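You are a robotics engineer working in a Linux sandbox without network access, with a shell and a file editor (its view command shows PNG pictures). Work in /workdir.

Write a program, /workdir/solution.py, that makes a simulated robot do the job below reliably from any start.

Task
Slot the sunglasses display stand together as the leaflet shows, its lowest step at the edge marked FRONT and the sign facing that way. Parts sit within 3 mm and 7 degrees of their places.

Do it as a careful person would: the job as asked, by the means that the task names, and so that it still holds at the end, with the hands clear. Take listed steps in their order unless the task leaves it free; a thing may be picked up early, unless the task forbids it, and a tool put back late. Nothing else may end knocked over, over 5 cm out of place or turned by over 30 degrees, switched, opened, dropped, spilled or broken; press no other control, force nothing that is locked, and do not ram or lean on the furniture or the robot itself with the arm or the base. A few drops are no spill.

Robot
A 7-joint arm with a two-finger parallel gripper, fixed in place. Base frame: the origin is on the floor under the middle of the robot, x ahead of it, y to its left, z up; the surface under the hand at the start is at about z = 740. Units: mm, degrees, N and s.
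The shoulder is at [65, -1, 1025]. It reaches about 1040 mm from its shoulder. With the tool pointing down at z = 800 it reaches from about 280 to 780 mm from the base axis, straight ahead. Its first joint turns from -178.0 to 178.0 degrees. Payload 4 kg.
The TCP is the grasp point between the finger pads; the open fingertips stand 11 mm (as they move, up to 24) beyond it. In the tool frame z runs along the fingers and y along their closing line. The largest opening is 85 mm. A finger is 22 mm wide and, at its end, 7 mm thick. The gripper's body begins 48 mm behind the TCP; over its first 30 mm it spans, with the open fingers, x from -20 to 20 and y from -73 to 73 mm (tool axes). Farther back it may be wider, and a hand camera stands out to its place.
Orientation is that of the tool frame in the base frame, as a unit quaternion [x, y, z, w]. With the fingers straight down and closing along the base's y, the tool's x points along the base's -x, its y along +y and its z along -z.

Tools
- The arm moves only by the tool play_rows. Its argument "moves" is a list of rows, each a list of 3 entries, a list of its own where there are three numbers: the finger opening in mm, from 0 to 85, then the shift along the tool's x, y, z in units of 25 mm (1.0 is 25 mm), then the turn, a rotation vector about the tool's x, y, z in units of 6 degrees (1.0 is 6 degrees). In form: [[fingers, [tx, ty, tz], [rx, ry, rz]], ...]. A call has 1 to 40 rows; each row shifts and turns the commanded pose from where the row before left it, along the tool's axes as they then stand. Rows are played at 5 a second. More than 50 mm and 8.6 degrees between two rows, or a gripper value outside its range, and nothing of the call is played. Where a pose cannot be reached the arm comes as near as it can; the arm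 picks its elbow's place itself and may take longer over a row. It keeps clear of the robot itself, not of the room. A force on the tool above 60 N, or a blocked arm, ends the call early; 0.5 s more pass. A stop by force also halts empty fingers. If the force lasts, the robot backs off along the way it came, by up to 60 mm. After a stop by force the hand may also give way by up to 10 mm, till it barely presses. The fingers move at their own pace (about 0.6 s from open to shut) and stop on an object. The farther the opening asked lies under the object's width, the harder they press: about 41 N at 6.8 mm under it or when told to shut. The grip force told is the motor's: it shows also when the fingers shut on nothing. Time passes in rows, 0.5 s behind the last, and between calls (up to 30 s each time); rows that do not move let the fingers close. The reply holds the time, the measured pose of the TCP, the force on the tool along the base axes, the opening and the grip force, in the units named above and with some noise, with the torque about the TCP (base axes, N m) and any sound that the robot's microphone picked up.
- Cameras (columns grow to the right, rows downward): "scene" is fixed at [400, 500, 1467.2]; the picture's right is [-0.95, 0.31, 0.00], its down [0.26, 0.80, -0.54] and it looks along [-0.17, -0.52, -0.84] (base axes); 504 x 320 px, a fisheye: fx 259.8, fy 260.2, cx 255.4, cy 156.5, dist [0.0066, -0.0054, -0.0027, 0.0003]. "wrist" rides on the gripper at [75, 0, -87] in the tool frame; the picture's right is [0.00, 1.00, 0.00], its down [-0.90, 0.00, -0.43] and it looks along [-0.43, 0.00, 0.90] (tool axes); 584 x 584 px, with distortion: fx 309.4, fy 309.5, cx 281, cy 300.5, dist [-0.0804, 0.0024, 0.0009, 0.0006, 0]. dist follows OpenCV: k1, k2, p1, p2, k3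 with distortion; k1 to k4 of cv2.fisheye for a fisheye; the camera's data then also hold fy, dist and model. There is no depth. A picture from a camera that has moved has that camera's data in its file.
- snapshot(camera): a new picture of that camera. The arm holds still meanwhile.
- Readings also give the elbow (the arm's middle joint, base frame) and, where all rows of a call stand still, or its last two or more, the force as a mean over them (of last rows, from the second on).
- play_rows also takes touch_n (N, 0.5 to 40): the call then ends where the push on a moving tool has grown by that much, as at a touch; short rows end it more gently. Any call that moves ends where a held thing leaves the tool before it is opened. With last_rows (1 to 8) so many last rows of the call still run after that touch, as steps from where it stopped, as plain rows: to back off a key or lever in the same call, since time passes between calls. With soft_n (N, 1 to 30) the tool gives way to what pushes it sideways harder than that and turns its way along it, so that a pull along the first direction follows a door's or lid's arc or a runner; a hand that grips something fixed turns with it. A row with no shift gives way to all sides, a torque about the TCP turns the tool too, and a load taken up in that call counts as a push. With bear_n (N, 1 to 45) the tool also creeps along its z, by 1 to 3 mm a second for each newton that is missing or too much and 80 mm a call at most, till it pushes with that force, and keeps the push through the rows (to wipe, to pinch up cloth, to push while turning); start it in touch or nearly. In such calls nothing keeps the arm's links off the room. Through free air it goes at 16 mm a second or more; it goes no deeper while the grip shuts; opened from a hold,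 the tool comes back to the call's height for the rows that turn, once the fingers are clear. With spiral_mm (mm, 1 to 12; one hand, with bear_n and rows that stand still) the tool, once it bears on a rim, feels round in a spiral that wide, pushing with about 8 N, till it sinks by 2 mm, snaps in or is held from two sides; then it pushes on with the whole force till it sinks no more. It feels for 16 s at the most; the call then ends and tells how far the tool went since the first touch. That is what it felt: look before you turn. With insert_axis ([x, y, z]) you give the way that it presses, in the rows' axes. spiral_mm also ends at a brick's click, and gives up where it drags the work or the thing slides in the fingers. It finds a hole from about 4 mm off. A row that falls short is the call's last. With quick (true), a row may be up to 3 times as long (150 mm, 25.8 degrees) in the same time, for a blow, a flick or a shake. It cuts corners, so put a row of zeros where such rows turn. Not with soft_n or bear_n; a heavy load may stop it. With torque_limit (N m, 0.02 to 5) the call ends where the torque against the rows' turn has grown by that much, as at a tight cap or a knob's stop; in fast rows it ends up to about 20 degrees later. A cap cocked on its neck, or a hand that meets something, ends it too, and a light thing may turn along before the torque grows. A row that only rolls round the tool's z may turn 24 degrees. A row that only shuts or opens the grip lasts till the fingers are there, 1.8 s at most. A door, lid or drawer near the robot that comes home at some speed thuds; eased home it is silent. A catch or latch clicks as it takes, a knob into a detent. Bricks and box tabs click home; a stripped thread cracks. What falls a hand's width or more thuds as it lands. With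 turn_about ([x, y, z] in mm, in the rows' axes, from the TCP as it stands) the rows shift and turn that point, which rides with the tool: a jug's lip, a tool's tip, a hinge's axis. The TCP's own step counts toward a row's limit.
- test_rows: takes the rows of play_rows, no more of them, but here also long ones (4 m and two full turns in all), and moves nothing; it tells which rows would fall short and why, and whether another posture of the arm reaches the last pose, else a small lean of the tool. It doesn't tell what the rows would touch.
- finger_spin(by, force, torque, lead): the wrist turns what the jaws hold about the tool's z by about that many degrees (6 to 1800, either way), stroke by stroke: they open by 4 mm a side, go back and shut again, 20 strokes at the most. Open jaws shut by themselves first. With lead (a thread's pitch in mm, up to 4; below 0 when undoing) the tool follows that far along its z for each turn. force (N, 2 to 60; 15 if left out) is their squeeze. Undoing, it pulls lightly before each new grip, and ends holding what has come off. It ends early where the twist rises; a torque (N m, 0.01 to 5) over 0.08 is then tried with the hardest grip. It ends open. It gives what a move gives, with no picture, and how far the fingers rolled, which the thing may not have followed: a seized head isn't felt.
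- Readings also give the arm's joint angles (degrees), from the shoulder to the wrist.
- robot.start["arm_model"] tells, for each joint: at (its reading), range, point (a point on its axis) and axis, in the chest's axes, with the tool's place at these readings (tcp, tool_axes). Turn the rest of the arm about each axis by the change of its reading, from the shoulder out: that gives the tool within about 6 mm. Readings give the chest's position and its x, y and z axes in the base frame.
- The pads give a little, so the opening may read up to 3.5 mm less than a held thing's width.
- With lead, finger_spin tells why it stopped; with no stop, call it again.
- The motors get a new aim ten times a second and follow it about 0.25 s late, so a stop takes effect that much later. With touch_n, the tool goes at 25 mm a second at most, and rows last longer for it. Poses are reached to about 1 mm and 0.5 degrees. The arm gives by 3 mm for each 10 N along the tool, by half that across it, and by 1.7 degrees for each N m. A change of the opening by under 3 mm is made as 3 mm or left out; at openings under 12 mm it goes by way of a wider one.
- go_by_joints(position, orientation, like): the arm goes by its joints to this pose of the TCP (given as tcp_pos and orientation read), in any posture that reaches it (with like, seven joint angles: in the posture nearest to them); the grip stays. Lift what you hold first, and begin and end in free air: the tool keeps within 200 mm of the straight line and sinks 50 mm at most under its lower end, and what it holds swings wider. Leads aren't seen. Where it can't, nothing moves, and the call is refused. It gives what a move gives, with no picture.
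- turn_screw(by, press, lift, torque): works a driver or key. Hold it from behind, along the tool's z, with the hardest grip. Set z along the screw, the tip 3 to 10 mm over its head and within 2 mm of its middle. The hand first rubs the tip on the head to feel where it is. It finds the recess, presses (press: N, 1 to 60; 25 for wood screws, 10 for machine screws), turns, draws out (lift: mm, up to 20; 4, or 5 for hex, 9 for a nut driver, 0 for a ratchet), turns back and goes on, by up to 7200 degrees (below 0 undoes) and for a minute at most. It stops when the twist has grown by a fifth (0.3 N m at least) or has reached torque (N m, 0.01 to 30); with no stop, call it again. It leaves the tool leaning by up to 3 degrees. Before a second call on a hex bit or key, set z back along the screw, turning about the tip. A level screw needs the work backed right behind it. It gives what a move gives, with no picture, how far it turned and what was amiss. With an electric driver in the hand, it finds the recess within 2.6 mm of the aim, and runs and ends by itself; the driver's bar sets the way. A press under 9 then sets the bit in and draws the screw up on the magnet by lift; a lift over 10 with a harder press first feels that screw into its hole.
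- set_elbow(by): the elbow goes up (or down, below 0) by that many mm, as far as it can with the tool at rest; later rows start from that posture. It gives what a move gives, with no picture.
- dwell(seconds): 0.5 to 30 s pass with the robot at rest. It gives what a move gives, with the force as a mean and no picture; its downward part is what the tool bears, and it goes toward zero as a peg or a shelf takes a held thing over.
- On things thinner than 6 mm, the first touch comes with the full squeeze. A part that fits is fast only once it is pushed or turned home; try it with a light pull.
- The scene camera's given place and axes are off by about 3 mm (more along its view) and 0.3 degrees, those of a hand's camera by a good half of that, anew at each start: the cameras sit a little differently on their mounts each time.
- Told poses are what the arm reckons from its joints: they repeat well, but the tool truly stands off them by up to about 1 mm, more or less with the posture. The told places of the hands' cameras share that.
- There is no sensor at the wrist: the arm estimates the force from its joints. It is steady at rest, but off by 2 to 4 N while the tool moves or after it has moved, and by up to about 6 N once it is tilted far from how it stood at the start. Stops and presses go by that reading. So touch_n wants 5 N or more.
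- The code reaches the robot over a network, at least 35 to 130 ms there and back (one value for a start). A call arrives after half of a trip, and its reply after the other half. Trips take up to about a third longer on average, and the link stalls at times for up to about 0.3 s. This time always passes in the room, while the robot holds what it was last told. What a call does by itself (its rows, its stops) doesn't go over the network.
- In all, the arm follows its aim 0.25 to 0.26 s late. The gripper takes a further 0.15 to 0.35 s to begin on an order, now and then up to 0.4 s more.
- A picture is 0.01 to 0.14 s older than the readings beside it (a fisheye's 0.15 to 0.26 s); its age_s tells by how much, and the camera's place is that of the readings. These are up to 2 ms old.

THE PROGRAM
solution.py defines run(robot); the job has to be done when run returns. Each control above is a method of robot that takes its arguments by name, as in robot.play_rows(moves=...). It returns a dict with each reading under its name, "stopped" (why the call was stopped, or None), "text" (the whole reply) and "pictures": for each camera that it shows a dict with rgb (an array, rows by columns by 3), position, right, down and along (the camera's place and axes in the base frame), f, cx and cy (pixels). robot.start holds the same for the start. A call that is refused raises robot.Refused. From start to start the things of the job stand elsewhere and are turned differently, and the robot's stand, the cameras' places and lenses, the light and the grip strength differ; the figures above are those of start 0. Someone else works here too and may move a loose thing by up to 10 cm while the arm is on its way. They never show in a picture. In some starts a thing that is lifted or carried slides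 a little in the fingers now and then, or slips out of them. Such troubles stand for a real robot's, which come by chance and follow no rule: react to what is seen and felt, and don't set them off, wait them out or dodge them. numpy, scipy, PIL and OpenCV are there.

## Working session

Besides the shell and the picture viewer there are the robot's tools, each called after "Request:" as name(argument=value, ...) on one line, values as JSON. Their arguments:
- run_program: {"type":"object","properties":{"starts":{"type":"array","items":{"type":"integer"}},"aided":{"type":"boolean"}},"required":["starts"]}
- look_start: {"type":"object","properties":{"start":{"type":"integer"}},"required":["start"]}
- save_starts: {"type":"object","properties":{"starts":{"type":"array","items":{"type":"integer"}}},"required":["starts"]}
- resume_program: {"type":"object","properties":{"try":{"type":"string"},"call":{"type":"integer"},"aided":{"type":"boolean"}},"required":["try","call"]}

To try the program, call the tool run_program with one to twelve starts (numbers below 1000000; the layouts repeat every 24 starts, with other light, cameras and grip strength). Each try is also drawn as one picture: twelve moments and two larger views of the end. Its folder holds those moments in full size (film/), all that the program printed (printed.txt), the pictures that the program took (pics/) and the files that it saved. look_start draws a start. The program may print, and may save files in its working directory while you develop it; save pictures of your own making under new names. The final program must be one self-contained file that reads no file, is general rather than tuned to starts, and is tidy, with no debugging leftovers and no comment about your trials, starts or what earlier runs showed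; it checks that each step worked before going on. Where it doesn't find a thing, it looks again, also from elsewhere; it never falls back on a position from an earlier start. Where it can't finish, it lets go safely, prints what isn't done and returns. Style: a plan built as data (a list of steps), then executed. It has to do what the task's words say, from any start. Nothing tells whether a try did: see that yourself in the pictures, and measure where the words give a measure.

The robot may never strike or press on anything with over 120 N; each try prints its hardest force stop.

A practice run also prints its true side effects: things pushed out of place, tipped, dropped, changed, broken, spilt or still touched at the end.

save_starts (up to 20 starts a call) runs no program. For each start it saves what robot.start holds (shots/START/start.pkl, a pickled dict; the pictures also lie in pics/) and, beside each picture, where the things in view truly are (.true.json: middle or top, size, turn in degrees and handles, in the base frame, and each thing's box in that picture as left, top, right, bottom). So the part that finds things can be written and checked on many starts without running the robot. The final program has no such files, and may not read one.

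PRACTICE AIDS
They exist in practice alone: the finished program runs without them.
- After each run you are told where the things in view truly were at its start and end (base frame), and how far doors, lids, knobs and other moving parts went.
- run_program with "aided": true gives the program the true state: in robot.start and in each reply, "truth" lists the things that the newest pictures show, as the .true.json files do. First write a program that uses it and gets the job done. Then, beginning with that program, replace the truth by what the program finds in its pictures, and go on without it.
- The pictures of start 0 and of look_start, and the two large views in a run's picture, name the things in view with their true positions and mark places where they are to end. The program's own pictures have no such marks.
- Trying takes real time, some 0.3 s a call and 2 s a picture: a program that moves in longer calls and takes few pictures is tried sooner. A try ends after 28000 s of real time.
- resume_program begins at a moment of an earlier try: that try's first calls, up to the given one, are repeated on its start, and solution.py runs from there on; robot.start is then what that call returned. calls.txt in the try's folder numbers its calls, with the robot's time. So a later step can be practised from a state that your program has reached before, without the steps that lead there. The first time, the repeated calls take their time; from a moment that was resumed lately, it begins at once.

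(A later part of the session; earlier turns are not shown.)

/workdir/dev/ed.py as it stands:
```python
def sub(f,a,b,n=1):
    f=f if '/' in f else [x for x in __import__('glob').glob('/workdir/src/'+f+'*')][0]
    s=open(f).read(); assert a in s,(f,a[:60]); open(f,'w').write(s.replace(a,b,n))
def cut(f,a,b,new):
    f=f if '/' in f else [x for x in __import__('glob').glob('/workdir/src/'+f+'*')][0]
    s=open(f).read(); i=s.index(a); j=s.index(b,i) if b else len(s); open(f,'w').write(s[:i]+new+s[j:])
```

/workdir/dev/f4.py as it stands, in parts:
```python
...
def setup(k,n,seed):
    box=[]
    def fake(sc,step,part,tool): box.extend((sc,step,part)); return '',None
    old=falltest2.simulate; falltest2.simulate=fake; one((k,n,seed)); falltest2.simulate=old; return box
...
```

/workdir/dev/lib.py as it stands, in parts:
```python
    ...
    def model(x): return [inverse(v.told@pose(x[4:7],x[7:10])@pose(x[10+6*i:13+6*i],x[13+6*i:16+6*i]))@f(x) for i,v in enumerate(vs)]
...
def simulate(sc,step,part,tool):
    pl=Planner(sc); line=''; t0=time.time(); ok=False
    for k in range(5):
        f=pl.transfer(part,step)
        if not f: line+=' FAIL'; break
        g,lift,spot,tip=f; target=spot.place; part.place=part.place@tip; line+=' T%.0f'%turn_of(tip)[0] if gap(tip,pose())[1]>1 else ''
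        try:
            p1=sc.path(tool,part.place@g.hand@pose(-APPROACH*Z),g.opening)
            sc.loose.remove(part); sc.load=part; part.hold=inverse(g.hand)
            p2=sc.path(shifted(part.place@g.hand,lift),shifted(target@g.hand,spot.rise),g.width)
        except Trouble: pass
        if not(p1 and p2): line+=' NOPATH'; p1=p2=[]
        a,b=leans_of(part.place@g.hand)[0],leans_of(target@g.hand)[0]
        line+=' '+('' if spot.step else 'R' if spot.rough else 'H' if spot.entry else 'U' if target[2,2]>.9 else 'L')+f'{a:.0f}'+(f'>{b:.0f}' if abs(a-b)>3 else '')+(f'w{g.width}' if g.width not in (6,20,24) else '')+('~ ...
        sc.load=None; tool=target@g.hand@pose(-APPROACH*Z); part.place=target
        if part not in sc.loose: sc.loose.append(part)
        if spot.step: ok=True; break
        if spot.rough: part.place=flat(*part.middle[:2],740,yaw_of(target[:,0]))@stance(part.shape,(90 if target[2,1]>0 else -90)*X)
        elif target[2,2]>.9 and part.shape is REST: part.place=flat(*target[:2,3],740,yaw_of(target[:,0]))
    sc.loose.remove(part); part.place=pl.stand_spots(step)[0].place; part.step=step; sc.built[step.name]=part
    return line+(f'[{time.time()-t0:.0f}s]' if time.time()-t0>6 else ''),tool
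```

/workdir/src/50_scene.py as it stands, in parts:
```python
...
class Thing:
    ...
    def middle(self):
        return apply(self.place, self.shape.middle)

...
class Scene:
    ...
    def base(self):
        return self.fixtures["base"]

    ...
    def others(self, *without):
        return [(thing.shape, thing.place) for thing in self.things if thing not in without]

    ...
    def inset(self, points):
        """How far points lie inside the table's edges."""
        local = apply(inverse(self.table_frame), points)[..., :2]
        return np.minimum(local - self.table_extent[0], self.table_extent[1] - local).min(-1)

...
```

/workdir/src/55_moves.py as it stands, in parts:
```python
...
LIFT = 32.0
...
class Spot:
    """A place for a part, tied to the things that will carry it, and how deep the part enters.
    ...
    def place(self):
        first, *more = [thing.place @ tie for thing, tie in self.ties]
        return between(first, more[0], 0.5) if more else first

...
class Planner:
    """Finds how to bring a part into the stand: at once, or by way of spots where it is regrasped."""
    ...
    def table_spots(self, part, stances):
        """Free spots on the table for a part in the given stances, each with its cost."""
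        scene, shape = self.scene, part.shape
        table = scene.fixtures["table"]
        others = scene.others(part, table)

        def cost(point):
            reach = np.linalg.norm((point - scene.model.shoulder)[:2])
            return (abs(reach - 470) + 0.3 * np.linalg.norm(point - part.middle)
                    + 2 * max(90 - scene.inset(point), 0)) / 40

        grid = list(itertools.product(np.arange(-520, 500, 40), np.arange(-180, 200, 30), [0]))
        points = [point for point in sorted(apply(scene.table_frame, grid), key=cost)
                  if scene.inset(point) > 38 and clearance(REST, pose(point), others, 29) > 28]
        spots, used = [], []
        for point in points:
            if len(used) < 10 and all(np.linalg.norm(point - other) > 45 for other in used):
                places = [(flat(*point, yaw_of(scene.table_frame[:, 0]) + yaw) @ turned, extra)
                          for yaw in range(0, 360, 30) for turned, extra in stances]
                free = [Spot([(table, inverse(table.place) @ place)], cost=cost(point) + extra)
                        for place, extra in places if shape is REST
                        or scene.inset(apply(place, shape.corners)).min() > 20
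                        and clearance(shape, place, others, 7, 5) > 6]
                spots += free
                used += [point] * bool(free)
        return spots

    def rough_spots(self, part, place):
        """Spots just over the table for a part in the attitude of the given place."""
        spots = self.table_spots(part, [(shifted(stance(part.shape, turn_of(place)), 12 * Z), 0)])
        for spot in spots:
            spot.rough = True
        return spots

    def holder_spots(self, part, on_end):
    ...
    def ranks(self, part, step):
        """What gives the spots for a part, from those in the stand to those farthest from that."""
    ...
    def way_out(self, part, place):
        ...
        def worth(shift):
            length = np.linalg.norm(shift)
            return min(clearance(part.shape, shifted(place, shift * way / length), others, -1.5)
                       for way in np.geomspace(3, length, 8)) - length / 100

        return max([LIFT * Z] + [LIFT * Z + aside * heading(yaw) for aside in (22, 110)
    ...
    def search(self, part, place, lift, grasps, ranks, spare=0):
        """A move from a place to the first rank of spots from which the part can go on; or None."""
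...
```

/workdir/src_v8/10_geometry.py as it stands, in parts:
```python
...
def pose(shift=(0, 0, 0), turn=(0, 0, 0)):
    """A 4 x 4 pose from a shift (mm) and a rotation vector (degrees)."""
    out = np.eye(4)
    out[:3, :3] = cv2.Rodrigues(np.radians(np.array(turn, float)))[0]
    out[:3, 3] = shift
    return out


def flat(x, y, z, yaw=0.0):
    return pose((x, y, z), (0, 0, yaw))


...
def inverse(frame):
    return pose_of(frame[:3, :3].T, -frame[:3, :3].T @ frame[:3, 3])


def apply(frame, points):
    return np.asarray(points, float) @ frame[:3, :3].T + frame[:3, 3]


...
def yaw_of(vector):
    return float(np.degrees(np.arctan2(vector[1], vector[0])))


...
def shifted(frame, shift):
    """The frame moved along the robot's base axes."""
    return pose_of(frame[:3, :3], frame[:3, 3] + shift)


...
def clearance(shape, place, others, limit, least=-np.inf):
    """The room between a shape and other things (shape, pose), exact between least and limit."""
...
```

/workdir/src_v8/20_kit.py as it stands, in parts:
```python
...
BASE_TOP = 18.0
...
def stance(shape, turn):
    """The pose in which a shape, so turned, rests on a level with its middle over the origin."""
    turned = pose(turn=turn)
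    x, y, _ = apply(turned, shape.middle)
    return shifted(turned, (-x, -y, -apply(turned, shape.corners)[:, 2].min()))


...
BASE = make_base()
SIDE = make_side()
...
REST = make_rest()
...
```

View /workdir/dev/a.png

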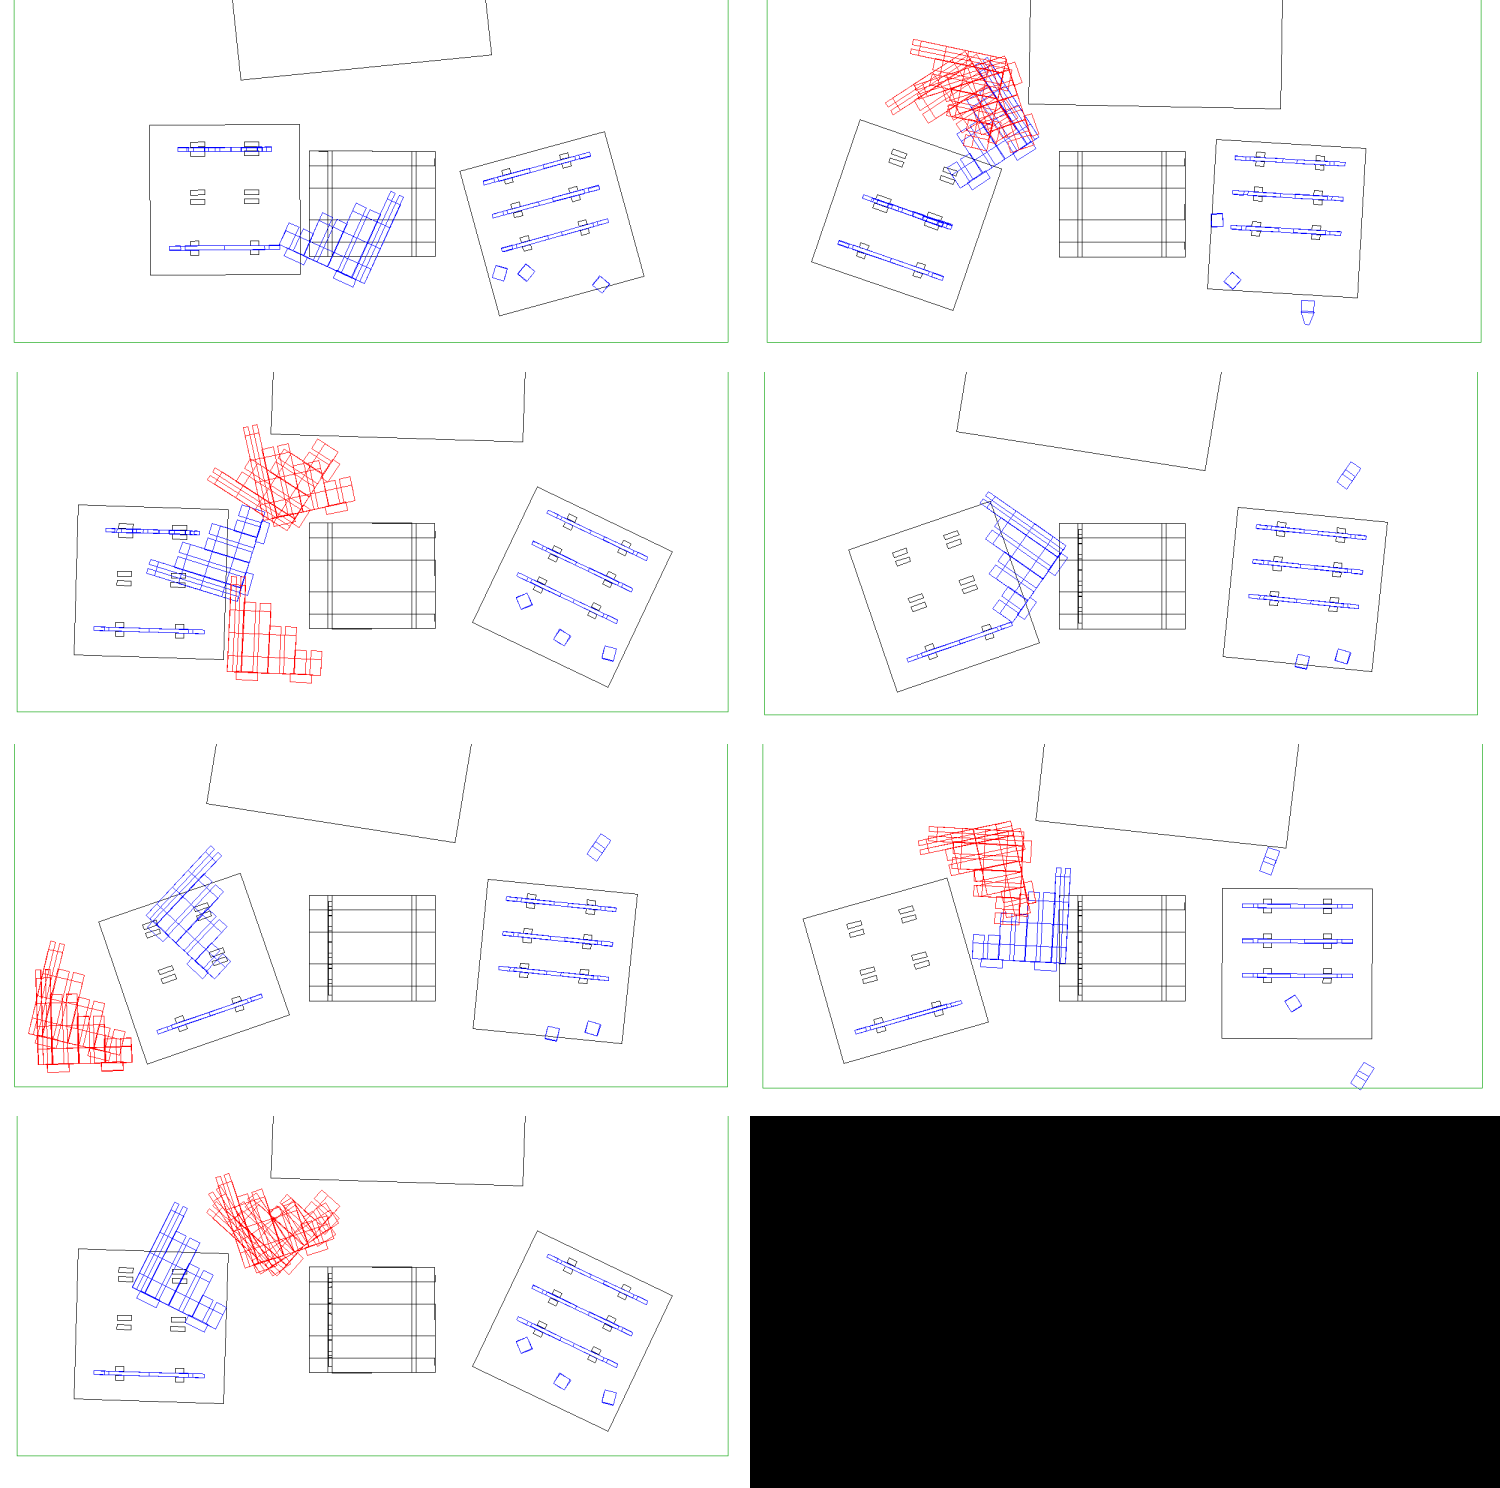

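```bash
cd /workdir/dev; cat > f5.py <<'E'
from f4 import *
def job(j):
    k,n,seed=map(int,j.split('.')); sc,step,part=setup(k,n,seed); pl=Planner(sc); ranks=pl.ranks(part,step)
    face=np.sign(part.place[2,1]); t=time.time()
    T=[s for s in ranks[2]() if s.place[2,1]*face>0]
    us=lambda p,sp=3: bool(pl.search(part,p,LIFT*Z,part.kind.grasps,ranks[:2],sp))
    oth=sc.others(part,sc.base)
    B=[p for x in (0,30) for y in (-20,10) for yaw in range(0,360,30) for p in [sc.base.place@flat(x,y,BASE_TOP,yaw)@stance(SIDE,face*90*X)] if clearance(SIDE,p,oth,7,5)>6]
    return f'{j} table {sum(us(s.place) for s in T)}/{len(T)} spare0 {sum(us(s.place,0) for s in T)} base {sum(map(us,B))}/{len(B)} {time.time()-t:.0f}s'
if __name__=='__main__':
  with Pool(2) as P:
    for r in P.imap(job,sys.argv[1:]): print(r,flush=True)
E
python3 f5.py 0.11.0 0.20.1 1.0.1 1.14.0 1.20.1 0.3.1 0.10.1 1.10.1 1.10.0 1.3.0 1.8.0 1.8.1
```

```text
0.11.0 table 4/15 spare0 4 base 36/47 1s
0.20.1 table 4/12 spare0 4 base 32/48 2s
1.0.1 table 5/19 spare0 6 base 8/16 1s
1.14.0 table 1/19 spare0 2 base 2/16 1s
1.20.1 table 3/12 spare0 3 base 8/16 2s
0.3.1 table 5/17 spare0 5 base 27/48 2s
0.10.1 table 6/16 spare0 6 base 30/48 2s
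1.10.1 table 6/16 spare0 6 base 8/16 2s
1.10.0 table 1/15 spare0 2 base 2/16 1s
1.3.0 table 2/17 spare0 4 base 2/16 1s
1.8.0 table 5/19 spare0 5 base 2/16 1s
1.8.1 table 6/20 spare0 6 base 8/16 2s
```

```bash
cd /workdir/dev; cat > e_b.py <<'E'
from ed import *
cut('55','''        """Free spots on the table for a part in the given stances, each with its cost."""''','''    def rough_spots''','''        """Free spots on the table for a part in the given stances, each with its cost.

        A side, for which the table has little room, may also lie on the base.
        """
        scene, shape = self.scene, part.shape
        table = scene.fixtures["table"]

        def cost(point):
            reach = np.linalg.norm((point - scene.model.shoulder)[:2])
            return (abs(reach - 470) + 0.3 * np.linalg.norm(point - part.middle)
                    + 2 * max(90 - scene.inset(point), 0)) / 40

        on_base = itertools.product((0, 48), (-24, 24), [BASE_TOP])
        grounds = [(scene.base, apply(scene.base.place, point)) for point in on_base if shape is SIDE]
        grid = list(itertools.product(np.arange(-520, 500, 40), np.arange(-180, 200, 30), [0]))
        others = scene.others(part, table)
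        grounds += [(table, point) for point in sorted(apply(scene.table_frame, grid), key=cost)
                    if scene.inset(point) > 38 and clearance(REST, pose(point), others, 29) > 28]
        spots, used = [], []
        for ground, point in grounds:
            if len(used) < 10 and all(np.linalg.norm(point - other) > 45 for other in used):
                others = scene.others(part, table, ground)
                places = [(flat(*point, yaw_of(scene.table_frame[:, 0]) + yaw) @ turned, extra)
                          for yaw in range(0, 360, 30) for turned, extra in stances]
                free = [Spot([(ground, inverse(ground.place) @ place)], cost=cost(point) + extra)
                        for place, extra in places if shape is REST
                        or scene.inset(apply(place, shape.corners)).min() > 20
                        and clearance(shape, place, others, 7, 5) > 6]
                spots += free
                used += [point] * bool(free)
        return spots

''')
E
python3 e_b.py; python3 - <<'E'
s=open('/workdir/dev/lib.py').read()
s=s.replace("part.place=flat(*part.middle[:2],740,yaw_of(target[:,0]))@stance(part.shape,(90","part.place=flat(*part.middle[:2],spot.ties[0][0].place[2,3]+18*(spot.ties[0][0].shape is BASE),yaw_of(target[:,0]))@stance(part.shape,(90")
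open('/workdir/dev/lib.py','w').write(s)
E
time python3 falltest2.py 6 0 1
```

```text
24
left side 144 moves [ 0 53 68 23] bad 2 2.0h18: FAIL | 22.3h12: FAIL
right side 144 moves [ 0 38 78 26  2] bad 5 0.0h18: FAIL | 5.3h18: FAIL | 9.3h34: FAIL | 22.1h34: NOPATH L-0w68 H-35>55w68 25[12s] | 23.1h18: NOPATH L-0w68 H-25>65w68 25[12s]
real	5m0.662s
user	9m44.647s
sys	0m0.295s
```

```bash
cd /workdir/dev; python3 f4.py 0.2.0 0.22.3 1.5.3 1.9.3 1.22.1 1.23.1; time python3 falltest2.py 2 2 4 8
```

```text
0.2.0 -1.0 None
0.22.3 1.0 None
1.5.3 1.0 None
1.9.3 1.0 None
1.22.1 1.0 (False, 0.0, 68, array([-0., -0.]), array([ 0.,  0., 32.]))
1.22.1 1.0 (False, 22, 68, array([-35.,   0.]), array([ 0.,  0., 32.]))
1.22.1 0.0 (False, 12, 24, array([25.,  0.]), array([ 0.,  0., 32.]))
1.23.1 1.0 (False, 0.0, 68, array([-0., -0.]), array([ 0.,  0., 32.]))
1.23.1 1.0 (False, 12, 68, array([-25.,   0.]), array([ 0.,  0., 32.]))
1.23.1 0.0 (False, 12, 24, array([25.,  0.]), array([ 0.,  0., 32.]))
24
lowest rail 48 moves [ 0  1 35 12] bad 1 12.1h18: FAIL
top rail 48 moves [ 0  3 34  9  2] bad 3 6.1h18: FAIL | 10.0h18: FAIL | 22.0h18: FAIL
sign 48 moves [ 0  6 27 11  4] bad 8 1.1h18: FAIL | 2.0h18: FAIL | 10.1h34: FAIL | 13.1h34: FAIL | 14.0h18: FAIL | 15.0h18: NOPATH L-5w66 H-40>50w66 66>-24 | 16.0h34: L-10w66 H-40>50w66 NOPATH -24>66[8s] | 19.0h18: FAIL
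real	3m17.368s
user	6m18.868s
sys	0m0.480s
```

View /workdir/dev/a.png

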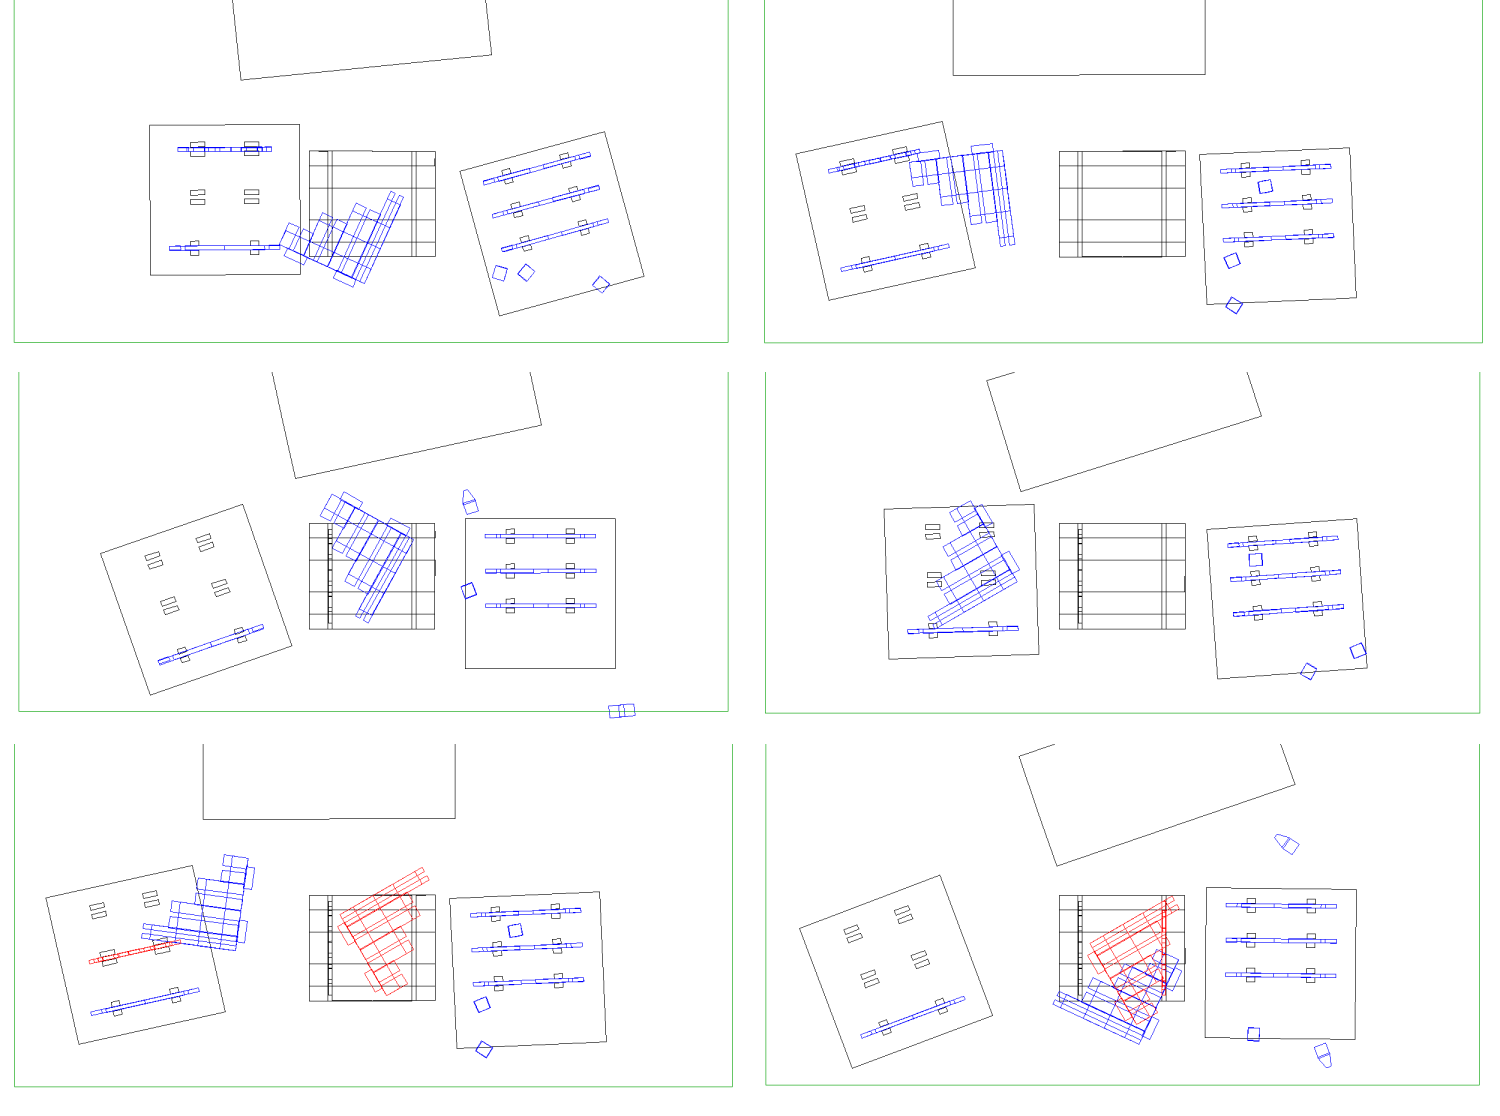

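```bash
cd /workdir/dev; cat > e_c.py <<'E'
from ed import *
sub('55','''            return min(clearance(part.shape, shifted(place, shift * way / length), others, -1.5)
                       for way in np.geomspace(3, length, 8)) - length / 100
''','''            on_the_way = min(clearance(part.shape, shifted(place, shift * way / length), others, -1.5)
                             for way in np.geomspace(3, length, 8))
            return on_the_way + clearance(part.shape, shifted(place, shift), others, 2) / 2 - length / 100
''')
E
python3 e_c.py; python3 f4.py 0.2.0 0.22.3 1.5.3 1.9.3 1.0.0 | grep None;  python3 f4.py 2.12.1 4.6.1 4.10.0 4.22.0 8.1.1 8.2.0 8.10.1 8.13.1 8.14.0 8.19.0 | grep None
```

```text
4.6.1 1.0 None
4.10.0 -1.0 None
4.22.0 -1.0 None
8.1.1 1.0 None
8.2.0 -1.0 None
8.10.1 1.0 None
8.13.1 1.0 None
```

View /workdir/dev/a.png

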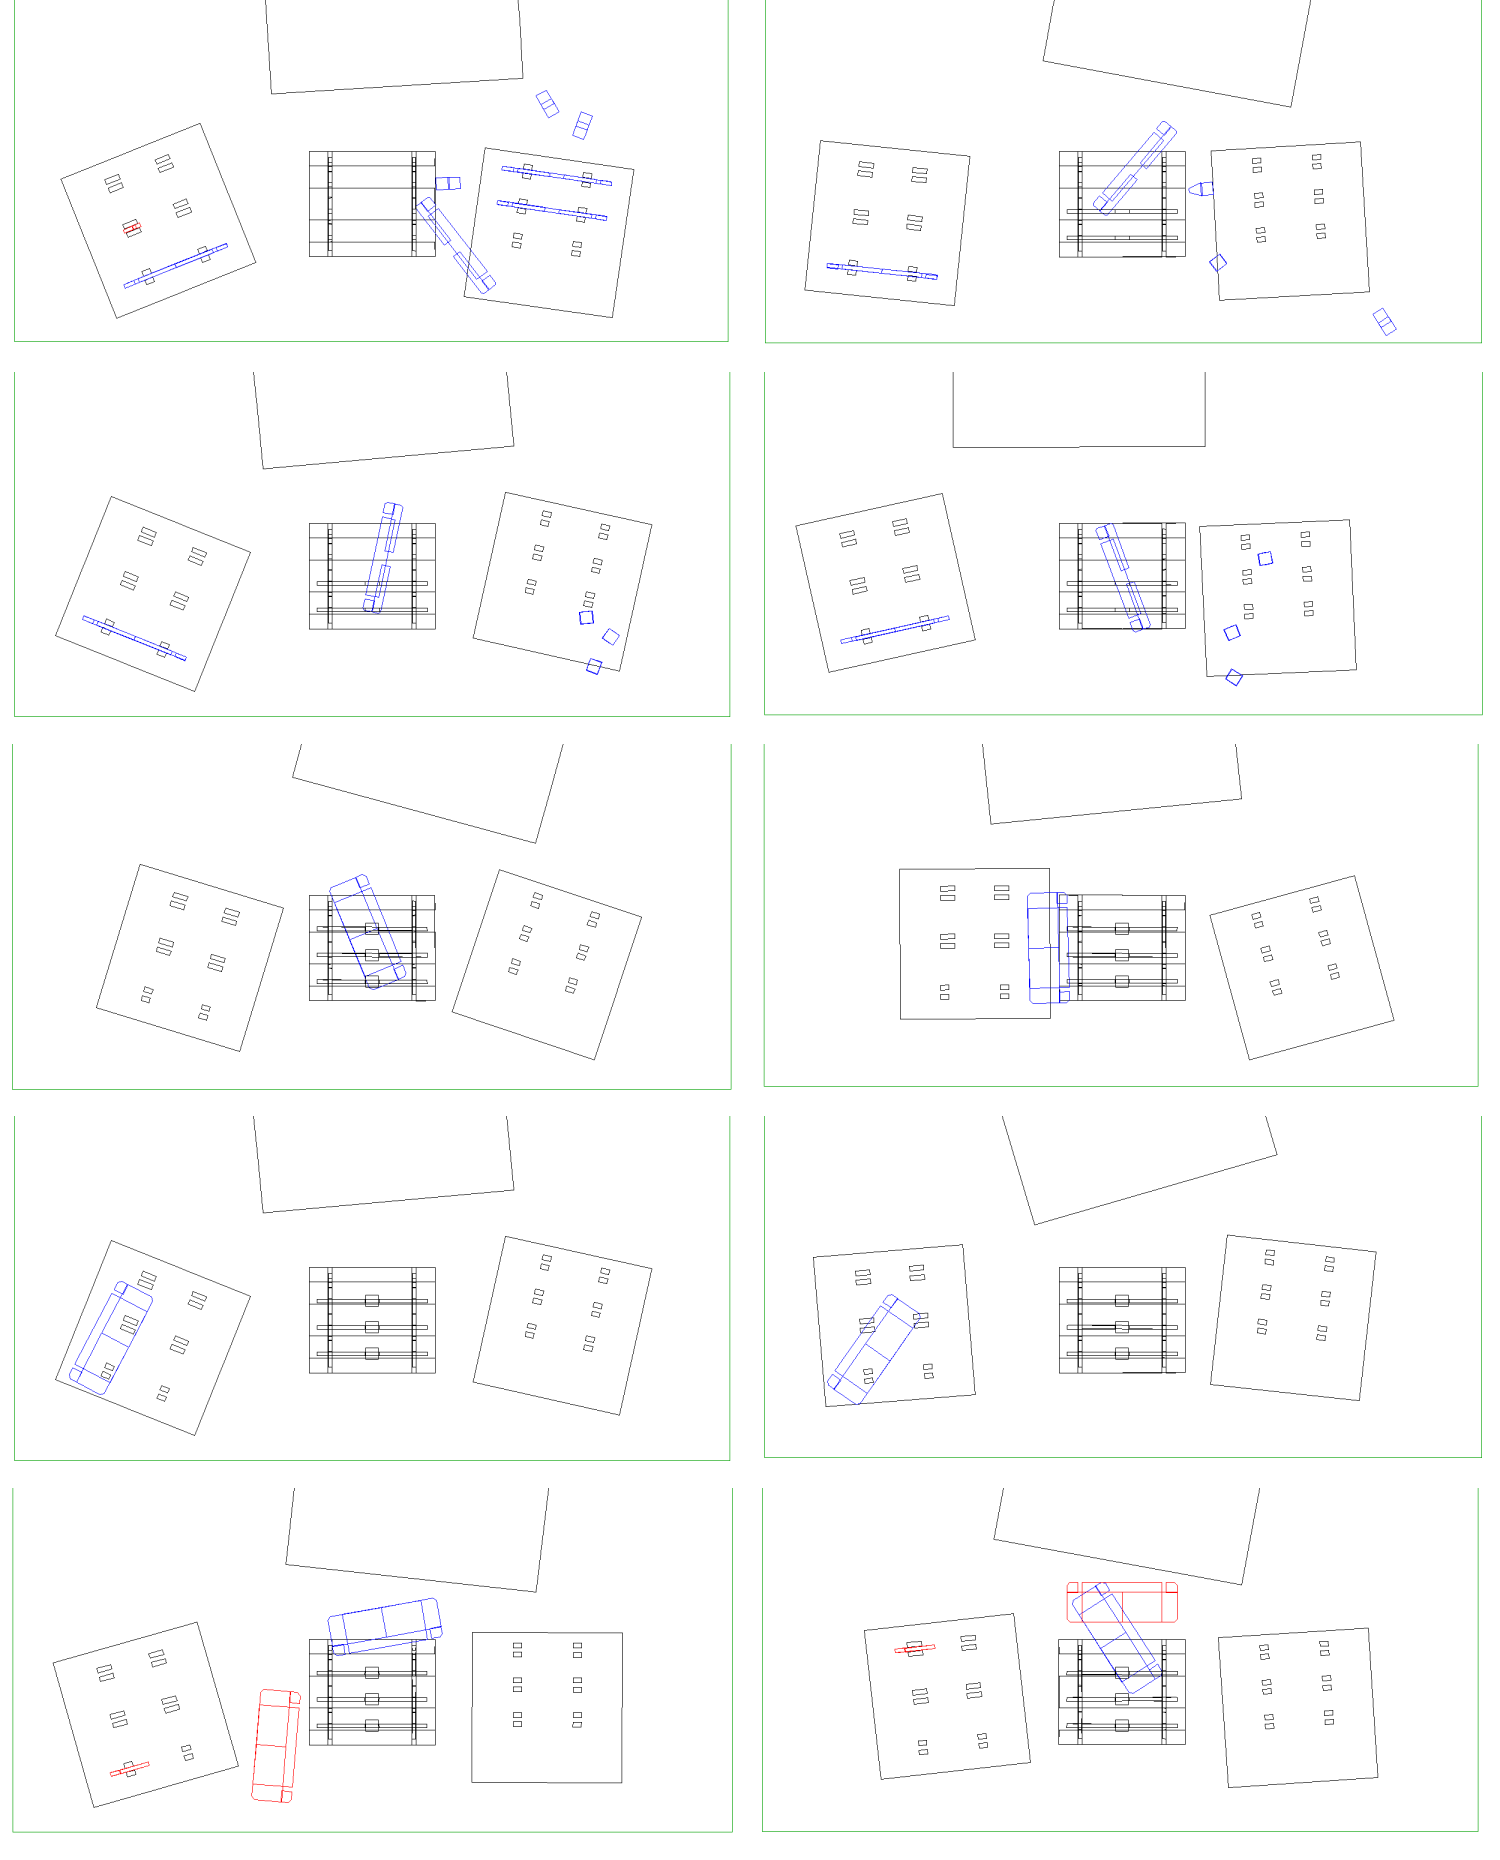

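```bash
cd /workdir/dev; cat mk.sh; ./mk.sh 0 1 upto=2; awk 'length>110{print FILENAME": "FNR}' ../src/*.py
```

```text
#!/bin/bash
# mk.sh [final | drop indices, e.g. 0 3 8] [upto=N]
cd /workdir
python3 - "$@" <<'Q'
import glob,sys
s='\n\n\n'.join(open(f).read().strip('\n') for f in sorted(glob.glob('src/*.py')))+'\n'
if 'final' not in sys.argv:
    s+='\n_DROPS=%r\n'%[int(a) for a in sys.argv[1:] if a.isdigit()]
    s+=''.join('PLAN_%s\n'%a for a in sys.argv[1:] if '=' in a)+open('dev/debug.py').read()
open('solution.py','w').write(s); compile(s,'solution.py','exec'); print(len(s.split('\n')),'lines')
Q
2578 lines
../src/55_moves.py: 100
```

Request:
run_program(starts=[250,3,5,19,20,0,11,14,8,22])

```text
start 250: the program ran to its end; ended at 627 s after 419 calls; force stops 0; side effects: none; picture: runs/044_start250/film.png
truly, at the start (base frame, mm): stepped side middle [133.0, 725.0, 838.0], turned -157.0 degrees; stepped side middle [206.0, 756.0, 838.0], turned -157.0 degrees; cross rail middle [606.0, 241.0, 767.0], turned -58.0 degrees; red nose rest middle [608.0, 181.0, 772.0], turned -44.0 degrees; cross rail middle [655.0, 272.0, 767.0], turned -58.0 degrees; yellow nose rest middle [615.0, 129.0, 772.0], turned 98.0 degrees; cross rail middle [704.0, 303.0, 767.0], turned -58.0 degrees; blue nose rest middle [562.0, 116.0, 772.0], turned 16.0 degrees; header sign middle [54.0, 692.0, 785.0], turned -67.0 degrees; display base middle [406.0, 484.0, 749.0], turned -45.0 degrees; right display stand parts board middle [622.0, 252.0, 751.0], turned -58.0 degrees
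truly, at the end (base frame, mm): stepped side middle [456.0, 434.0, 832.0], turned -45.0 degrees; stepped side middle [356.0, 533.0, 832.0], turned -45.0 degrees; cross rail middle [606.0, 241.0, 767.0], turned -58.0 degrees; red nose rest middle [608.0, 181.0, 772.0], turned -44.0 degrees; cross rail middle [655.0, 272.0, 767.0], turned -58.0 degrees; yellow nose rest middle [615.0, 129.0, 772.0], turned 98.0 degrees; cross rail middle [704.0, 303.0, 767.0], turned -58.0 degrees; blue nose rest middle [562.0, 116.0, 772.0], turned 16.0 degrees; header sign middle [54.0, 692.0, 785.0], turned -67.0 degrees; right display stand parts board middle [622.0, 252.0, 751.0], turned -58.0 degrees; display base middle [406.0, 484.0, 749.0], turned -45.0 degrees
left side: dropped for practice
left side: a move was stopped in row 2: the held thing left the tool; the commanded pose is now the measured one
right side: dropped for practice
Not done: lowest rail, middle rail, top rail, red nose rest, yellow nose rest, blue nose rest, sign

start 3: the program ran to its end; ended at 727 s after 456 calls; force stops 0; side effects: none; picture: runs/044_start3/film.png
truly, at the start (base frame, mm): stepped side middle [113.0, 756.0, 838.0], turned -138.0 degrees; stepped side middle [173.0, 809.0, 838.0], turned -138.0 degrees; cross rail middle [546.0, 315.0, 767.0], turned -49.0 degrees; red nose rest middle [584.0, 224.0, 772.0], turned -141.0 degrees; cross rail middle [589.0, 353.0, 767.0], turned -49.0 degrees; yellow nose rest middle [597.0, 108.0, 750.0], turned -32.0 degrees; cross rail middle [633.0, 391.0, 767.0], turned -49.0 degrees; blue nose rest middle [528.0, 230.0, 772.0], turned -65.0 degrees; header sign middle [50.0, 699.0, 785.0], turned -48.0 degrees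; display base middle [371.0, 519.0, 749.0], turned -45.0 degrees; right display stand parts board middle [561.0, 328.0, 751.0], turned -49.0 degrees
truly, at the end (base frame, mm): stepped side middle [321.0, 568.0, 832.0], turned -45.0 degrees; stepped side middle [420.0, 470.0, 832.0], turned -45.0 degrees; cross rail middle [546.0, 315.0, 767.0], turned -49.0 degrees; red nose rest middle [584.0, 224.0, 772.0], turned -141.0 degrees; cross rail middle [589.0, 353.0, 767.0], turned -49.0 degrees; yellow nose rest middle [597.0, 108.0, 750.0], turned -32.0 degrees; cross rail middle [633.0, 391.0, 767.0], turned -49.0 degrees; blue nose rest middle [528.0, 230.0, 772.0], turned -65.0 degrees; header sign middle [50.0, 699.0, 785.0], turned -48.0 degrees; right display stand parts board middle [561.0, 328.0, 751.0], turned -49.0 degrees; display base middle [370.0, 519.0, 749.0], turned -45.0 degrees
left side: dropped for practice
right side: dropped for practice
left side: the side does not sit in its place
Not done: lowest rail, middle rail, top rail, red nose rest, yellow nose rest, blue nose rest, sign

start 5: the program ran to its end; ended at 2952 s after 1448 calls; force stops 0; side effects: none; picture: runs/044_start5/film.png
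truly, at the start (base frame, mm): stepped side middle [245.0, 598.0, 838.0], turned -116.0 degrees; stepped side middle [280.0, 670.0, 838.0], turned -116.0 degrees; cross rail middle [639.0, 180.0, 767.0], turned -45.0 degrees; red nose rest middle [611.0, -40.0, 750.0], turned 143.0 degrees; cross rail middle [680.0, 221.0, 767.0], turned -45.0 degrees; yellow nose rest middle [678.0, 387.0, 750.0], turned 153.0 degrees; cross rail middle [721.0, 262.0, 767.0], turned -45.0 degrees; blue nose rest middle [573.0, 281.0, 772.0], turned 68.0 degrees; header sign middle [207.0, 521.0, 785.0], turned -26.0 degrees; display base middle [477.0, 413.0, 749.0], turned -45.0 degrees; right display stand parts board middle [653.0, 194.0, 751.0], turned -45.0 degrees; display stand leaflet middle [727.0, 583.0, 873.0], turned -33.0 degrees
truly, at the end (base frame, mm): stepped side middle [506.0, 544.0, 857.0], turned -48.0 degrees; stepped side middle [280.0, 670.0, 838.0], turned -116.0 degrees; cross rail middle [639.0, 180.0, 767.0], turned -45.0 degrees; red nose rest middle [611.0, -40.0, 750.0], turned 143.0 degrees; cross rail middle [680.0, 221.0, 767.0], turned -45.0 degrees; yellow nose rest middle [678.0, 387.0, 750.0], turned 153.0 degrees; cross rail middle [721.0, 262.0, 767.0], turned -45.0 degrees; blue nose rest middle [573.0, 281.0, 772.0], turned 68.0 degrees; header sign middle [207.0, 521.0, 785.0], turned -26.0 degrees; left display stand parts board middle [242.0, 593.0, 757.0], turned -26.0 degrees; display base middle [477.0, 413.0, 749.0], turned -45.0 degrees; display stand leaflet middle [727.0, 584.0, 873.0], turned -33.0 degrees
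left side: dropped for practice
left side: there is no way to take the side
left side: there is no way to take the side
left side: there is no way to take the side
left side: there is no way to take the side
left side: a side is not in sight
left side: there is no way to take the side
left side: a side is not in sight
left side: a side is not in sight
left side: there is no way to take the side
left side: there is no way to take the side
left side: a side is not in sight
left side: there is no way to take the side
left side: there is no way to take the side
Not done: left side, right side, lowest rail, middle rail, top rail, red nose rest, yellow nose rest, blue nose rest, sign

start 19: the program ran to its end; ended at 397 s after 268 calls; force stops 0; side effects: none; picture: runs/044_start19/film.png
truly, at the start (base frame, mm): stepped side middle [163.0, 653.0, 838.0], turned -129.0 degrees; stepped side middle [212.0, 716.0, 838.0], turned -129.0 degrees; cross rail middle [546.0, 207.0, 767.0], turned -41.0 degrees; red nose rest middle [542.0, 82.0, 772.0], turned -63.0 degrees; cross rail middle [585.0, 251.0, 767.0], turned -41.0 degrees; yellow nose rest middle [616.0, 399.0, 750.0], turned 113.0 degrees; cross rail middle [623.0, 294.0, 767.0], turned -41.0 degrees; blue nose rest middle [511.0, 125.0, 772.0], turned 10.0 degrees; header sign middle [110.0, 587.0, 785.0], turned -39.0 degrees; right display stand parts board middle [560.0, 222.0, 751.0], turned -41.0 degrees; display base middle [371.0, 448.0, 749.0], turned -45.0 degrees; display stand leaflet middle [596.0, 659.0, 873.0], turned -56.0 degrees
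truly, at the end (base frame, mm): stepped side middle [321.0, 498.0, 832.0], turned -45.0 degrees; stepped side middle [420.0, 399.0, 832.0], turned -45.0 degrees; cross rail middle [546.0, 207.0, 767.0], turned -41.0 degrees; red nose rest middle [542.0, 82.0, 772.0], turned -63.0 degrees; cross rail middle [585.0, 251.0, 767.0], turned -41.0 degrees; yellow nose rest middle [616.0, 399.0, 750.0], turned 113.0 degrees; cross rail middle [623.0, 294.0, 767.0], turned -41.0 degrees; blue nose rest middle [511.0, 125.0, 772.0], turned 10.0 degrees; header sign middle [113.0, 589.0, 785.0], turned -38.0 degrees; right display stand parts board middle [560.0, 222.0, 751.0], turned -41.0 degrees; display base middle [371.0, 448.0, 749.0], turned -45.0 degrees
left side: dropped for practice
left side: the side is not in the fingers
right side: dropped for practice
Not done: lowest rail, middle rail, top rail, red nose rest, yellow nose rest, blue nose rest, sign

start 20: the program ran to its end; ended at 360 s after 232 calls; force stops 0; side effects: none; picture: runs/044_start20/film.png
truly, at the start (base frame, mm): stepped side middle [212.0, 670.0, 838.0], turned -137.0 degrees; stepped side middle [271.0, 725.0, 838.0], turned -137.0 degrees; cross rail middle [680.0, 157.0, 767.0], turned -71.0 degrees; red nose rest middle [626.0, 118.0, 772.0], turned 92.0 degrees; cross rail middle [735.0, 176.0, 767.0], turned -71.0 degrees; yellow nose rest middle [625.0, 204.0, 772.0], turned 65.0 degrees; cross rail middle [790.0, 195.0, 767.0], turned -71.0 degrees; blue nose rest middle [664.0, 44.0, 772.0], turned -159.0 degrees; header sign middle [150.0, 612.0, 785.0], turned -47.0 degrees; left display stand parts board middle [209.0, 666.0, 757.0], turned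 -47.0 degrees
truly, at the end (base frame, mm): stepped side middle [427.0, 463.0, 832.0], turned -45.0 degrees; stepped side middle [526.0, 364.0, 832.0], turned -45.0 degrees; cross rail middle [680.0, 157.0, 767.0], turned -71.0 degrees; red nose rest middle [626.0, 118.0, 772.0], turned 92.0 degrees; cross rail middle [735.0, 176.0, 767.0], turned -71.0 degrees; yellow nose rest middle [625.0, 204.0, 772.0], turned 65.0 degrees; cross rail middle [790.0, 195.0, 767.0], turned -71.0 degrees; blue nose rest middle [664.0, 44.0, 772.0], turned -159.0 degrees; header sign middle [150.0, 612.0, 785.0], turned -47.0 degrees; right display stand parts board middle [699.0, 163.0, 751.0], turned -71.0 degrees; display base middle [477.0, 413.0, 749.0], turned -45.0 degrees
left side: dropped for practice
right side: dropped for practice
Not done: lowest rail, middle rail, top rail, red nose rest, yellow nose rest, blue nose rest, sign

start 0: the program ran to its end; ended at 607 s after 418 calls; force stops 0; side effects: none; picture: runs/044_start0/film.png
truly, at the start (base frame, mm): stepped side middle [103.0, 675.0, 838.0], turned -116.0 degrees; stepped side middle [138.0, 747.0, 838.0], turned -116.0 degrees; cross rail middle [519.0, 239.0, 767.0], turned -51.0 degrees; red nose rest middle [447.0, 171.0, 772.0], turned 33.0 degrees; cross rail middle [564.0, 275.0, 767.0], turned -51.0 degrees; yellow nose rest middle [722.0, 335.0, 750.0], turned 13.0 degrees; cross rail middle [609.0, 312.0, 767.0], turned -51.0 degrees; blue nose rest middle [501.0, 130.0, 772.0], turned -53.0 degrees; header sign middle [66.0, 598.0, 785.0], turned -26.0 degrees; display base middle [335.0, 484.0, 749.0], turned -45.0 degrees; left display stand parts board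 middle [101.0, 670.0, 757.0], turned -26.0 degrees
truly, at the end (base frame, mm): stepped side middle [286.0, 533.0, 832.0], turned -45.0 degrees; stepped side middle [385.0, 434.0, 832.0], turned -45.0 degrees; cross rail middle [519.0, 239.0, 767.0], turned -51.0 degrees; red nose rest middle [447.0, 171.0, 772.0], turned 33.0 degrees; cross rail middle [564.0, 275.0, 767.0], turned -51.0 degrees; yellow nose rest middle [722.0, 335.0, 750.0], turned 13.0 degrees; cross rail middle [609.0, 312.0, 767.0], turned -51.0 degrees; blue nose rest middle [501.0, 130.0, 772.0], turned -53.0 degrees; header sign middle [67.0, 600.0, 785.0], turned -26.0 degrees; display base middle [335.0, 484.0, 749.0], turned -45.0 degrees; right display stand parts board middle [535.0, 251.0, 751.0], turned -51.0 degrees
left side: dropped for practice
right side: dropped for practice
Not done: lowest rail, middle rail, top rail, red nose rest, yellow nose rest, blue nose rest, sign

start 11: the program ran to its end; ended at 383 s after 255 calls; force stops 0; side effects: none; picture: runs/044_start11/film.png
truly, at the start (base frame, mm): stepped side middle [143.0, 657.0, 838.0], turned -154.0 degrees; stepped side middle [215.0, 692.0, 838.0], turned -154.0 degrees; cross rail middle [567.0, 188.0, 767.0], turned -49.0 degrees; red nose rest middle [446.0, 193.0, 772.0], turned -176.0 degrees; cross rail middle [611.0, 227.0, 767.0], turned -49.0 degrees; yellow nose rest middle [496.0, 67.0, 750.0], turned 130.0 degrees; cross rail middle [654.0, 265.0, 767.0], turned -49.0 degrees; blue nose rest middle [498.0, 282.0, 772.0], turned 50.0 degrees; header sign middle [67.0, 619.0, 785.0], turned -64.0 degrees; display base middle [406.0, 413.0, 749.0], turned -45.0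 degrees; right display stand parts board middle [582.0, 201.0, 751.0], turned -49.0 degrees
truly, at the end (base frame, mm): stepped side middle [455.0, 363.0, 832.0], turned -45.0 degrees; stepped side middle [356.0, 462.0, 832.0], turned -45.0 degrees; cross rail middle [567.0, 188.0, 767.0], turned -49.0 degrees; red nose rest middle [446.0, 193.0, 772.0], turned -176.0 degrees; cross rail middle [611.0, 227.0, 767.0], turned -49.0 degrees; yellow nose rest middle [496.0, 67.0, 750.0], turned 130.0 degrees; cross rail middle [654.0, 265.0, 767.0], turned -49.0 degrees; blue nose rest middle [498.0, 281.0, 772.0], turned 50.0 degrees; header sign middle [67.0, 619.0, 785.0], turned -64.0 degrees; right display stand parts board middle [582.0, 201.0, 751.0], turned -49.0 degrees; display base middle [406.0, 413.0, 749.0], turned -45.0 degrees
left side: dropped for practice
right side: dropped for practice
Not done: lowest rail, middle rail, top rail, red nose rest, yellow nose rest, blue nose rest, sign

start 14: the program ran to its end; ended at 333 s after 225 calls; force stops 0; side effects: none; picture: runs/044_start14/film.png
truly, at the start (base frame, mm): stepped side middle [150.0, 693.0, 838.0], turned -119.0 degrees; stepped side middle [189.0, 763.0, 838.0], turned -119.0 degrees; cross rail middle [615.0, 209.0, 767.0], turned -45.0 degrees; red nose rest middle [576.0, 183.0, 772.0], turned -95.0 degrees; cross rail middle [656.0, 250.0, 767.0], turned -45.0 degrees; yellow nose rest middle [717.0, 377.0, 751.0], turned -155.0 degrees; cross rail middle [697.0, 291.0, 767.0], turned -45.0 degrees; blue nose rest middle [573.0, 15.0, 750.0], turned 11.0 degrees; header sign middle [109.0, 619.0, 785.0], turned -29.0 degrees; left display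 stand parts board middle [148.0, 689.0, 757.0], turned -29.0 degrees; display base middle [441.0, 448.0, 749.0], turned -45.0 degrees
truly, at the end (base frame, mm): stepped side middle [392.0, 498.0, 832.0], turned -45.0 degrees; stepped side middle [491.0, 399.0, 832.0], turned -45.0 degrees; cross rail middle [617.0, 207.0, 767.0], turned -45.0 degrees; red nose rest middle [576.0, 183.0, 772.0], turned -95.0 degrees; cross rail middle [656.0, 250.0, 767.0], turned -45.0 degrees; yellow nose rest middle [717.0, 377.0, 751.0], turned -155.0 degrees; cross rail middle [697.0, 291.0, 767.0], turned -45.0 degrees; blue nose rest middle [573.0, 15.0, 750.0], turned 11.0 degrees; header sign middle [107.0, 617.0, 785.0], turned -29.0 degrees; right display stand parts board middle [629.0, 223.0, 751.0], turned -45.0 degrees; display base middle [441.0, 448.0, 749.0], turned -45.0 degrees
left side: dropped for practice
right side: dropped for practice
Not done: lowest rail, middle rail, top rail, red nose rest, yellow nose rest, blue nose rest, sign

start 8: the program ran to its end; ended at 976 s after 652 calls; force stops 0; side effects: none; picture: runs/044_start8/film.png
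truly, at the start (base frame, mm): stepped side middle [242.0, 609.0, 838.0], turned -151.0 degrees; stepped side middle [312.0, 648.0, 838.0], turned -151.0 degrees; cross rail middle [686.0, 160.0, 767.0], turned -51.0 degrees; red nose rest middle [594.0, 5.0, 750.0], turned 33.0 degrees; cross rail middle [732.0, 197.0, 767.0], turned -51.0 degrees; yellow nose rest middle [579.0, 215.0, 772.0], turned 170.0 degrees; cross rail middle [777.0, 233.0, 767.0], turned -51.0 degrees; blue nose rest middle [649.0, 97.0, 772.0], turned 52.0 degrees; header sign middle [168.0, 568.0, 785.0], turned -61.0 degrees; display base middle [477.0, 413.0, 749.0], turned -45.0 degrees; right display stand parts board middle [702.0, 173.0, 751.0], turned -51.0 degrees
truly, at the end (base frame, mm): stepped side middle [526.0, 364.0, 832.0], turned -45.0 degrees; stepped side middle [427.0, 463.0, 832.0], turned -45.0 degrees; cross rail middle [686.0, 160.0, 767.0], turned -51.0 degrees; red nose rest middle [594.0, 5.0, 750.0], turned 33.0 degrees; cross rail middle [732.0, 197.0, 767.0], turned -51.0 degrees; yellow nose rest middle [579.0, 215.0, 772.0], turned 170.0 degrees; cross rail middle [777.0, 233.0, 767.0], turned -51.0 degrees; blue nose rest middle [649.0, 97.0, 772.0], turned 52.0 degrees; header sign middle [168.0, 568.0, 785.0], turned -61.0 degrees; right display stand parts board middle [702.0, 173.0, 751.0], turned -51.0 degrees; display base middle [477.0, 413.0, 749.0], turned -45.0 degrees
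left side: dropped for practice
right side: dropped for practice
left side: the side does not sit in its place
right side: the side does not go into its place
Not done: lowest rail, middle rail, top rail, red nose rest, yellow nose rest, blue nose rest, sign

start 22: the program ran to its end; ended at 574 s after 396 calls; force stops 0; side effects: none; picture: runs/044_start22/film.png
truly, at the start (base frame, mm): stepped side middle [523.0, 451.0, 838.0], turned -167.0 degrees; stepped side middle [601.0, 468.0, 838.0], turned -167.0 degrees; cross rail middle [472.0, -206.0, 767.0], turned -87.0 degrees; red nose rest middle [435.0, -132.0, 772.0], turned 30.0 degrees; cross rail middle [530.0, -203.0, 767.0], turned -87.0 degrees; yellow nose rest middle [364.0, -136.0, 772.0], turned -120.0 degrees; cross rail middle [588.0, -201.0, 767.0], turned -87.0 degrees; blue nose rest middle [557.0, -183.0, 772.0], turned -75.0 degrees; header sign middle [440.0, 432.0, 785.0], turned -77.0 degrees; display base middle [529.0, 55.0, 749.0], turned -90.0 degrees; display stand leaflet middle [837.0, 126.0, 873.0], turned -90.0 degrees; left display stand parts board middle [518.0, 449.0, 757.0], turned -77.0 degrees; right display stand parts board middle [492.0, -205.0, 751.0], turned -87.0 degrees
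truly, at the end (base frame, mm): stepped side middle [529.0, 125.0, 832.0], turned -90.0 degrees; stepped side middle [529.0, -15.0, 832.0], turned -90.0 degrees; cross rail middle [472.0, -206.0, 767.0], turned -87.0 degrees; red nose rest middle [435.0, -132.0, 772.0], turned 30.0 degrees; cross rail middle [530.0, -203.0, 767.0], turned -87.0 degrees; yellow nose rest middle [364.0, -136.0, 772.0], turned -120.0 degrees; cross rail middle [588.0, -201.0, 767.0], turned -87.0 degrees; blue nose rest middle [557.0, -183.0, 772.0], turned -75.0 degrees; header sign middle [440.0, 432.0, 785.0], turned -77.0 degrees; right display stand parts board middle [492.0, -205.0, 751.0], turned -87.0 degrees
left side: dropped for practice
left side: the side does not sit in its place
left side: the side does not sit in its place
right side: dropped for practice
Not done: lowest rail, middle rail, top rail, red nose rest, yellow nose rest, blue nose rest, sign
```

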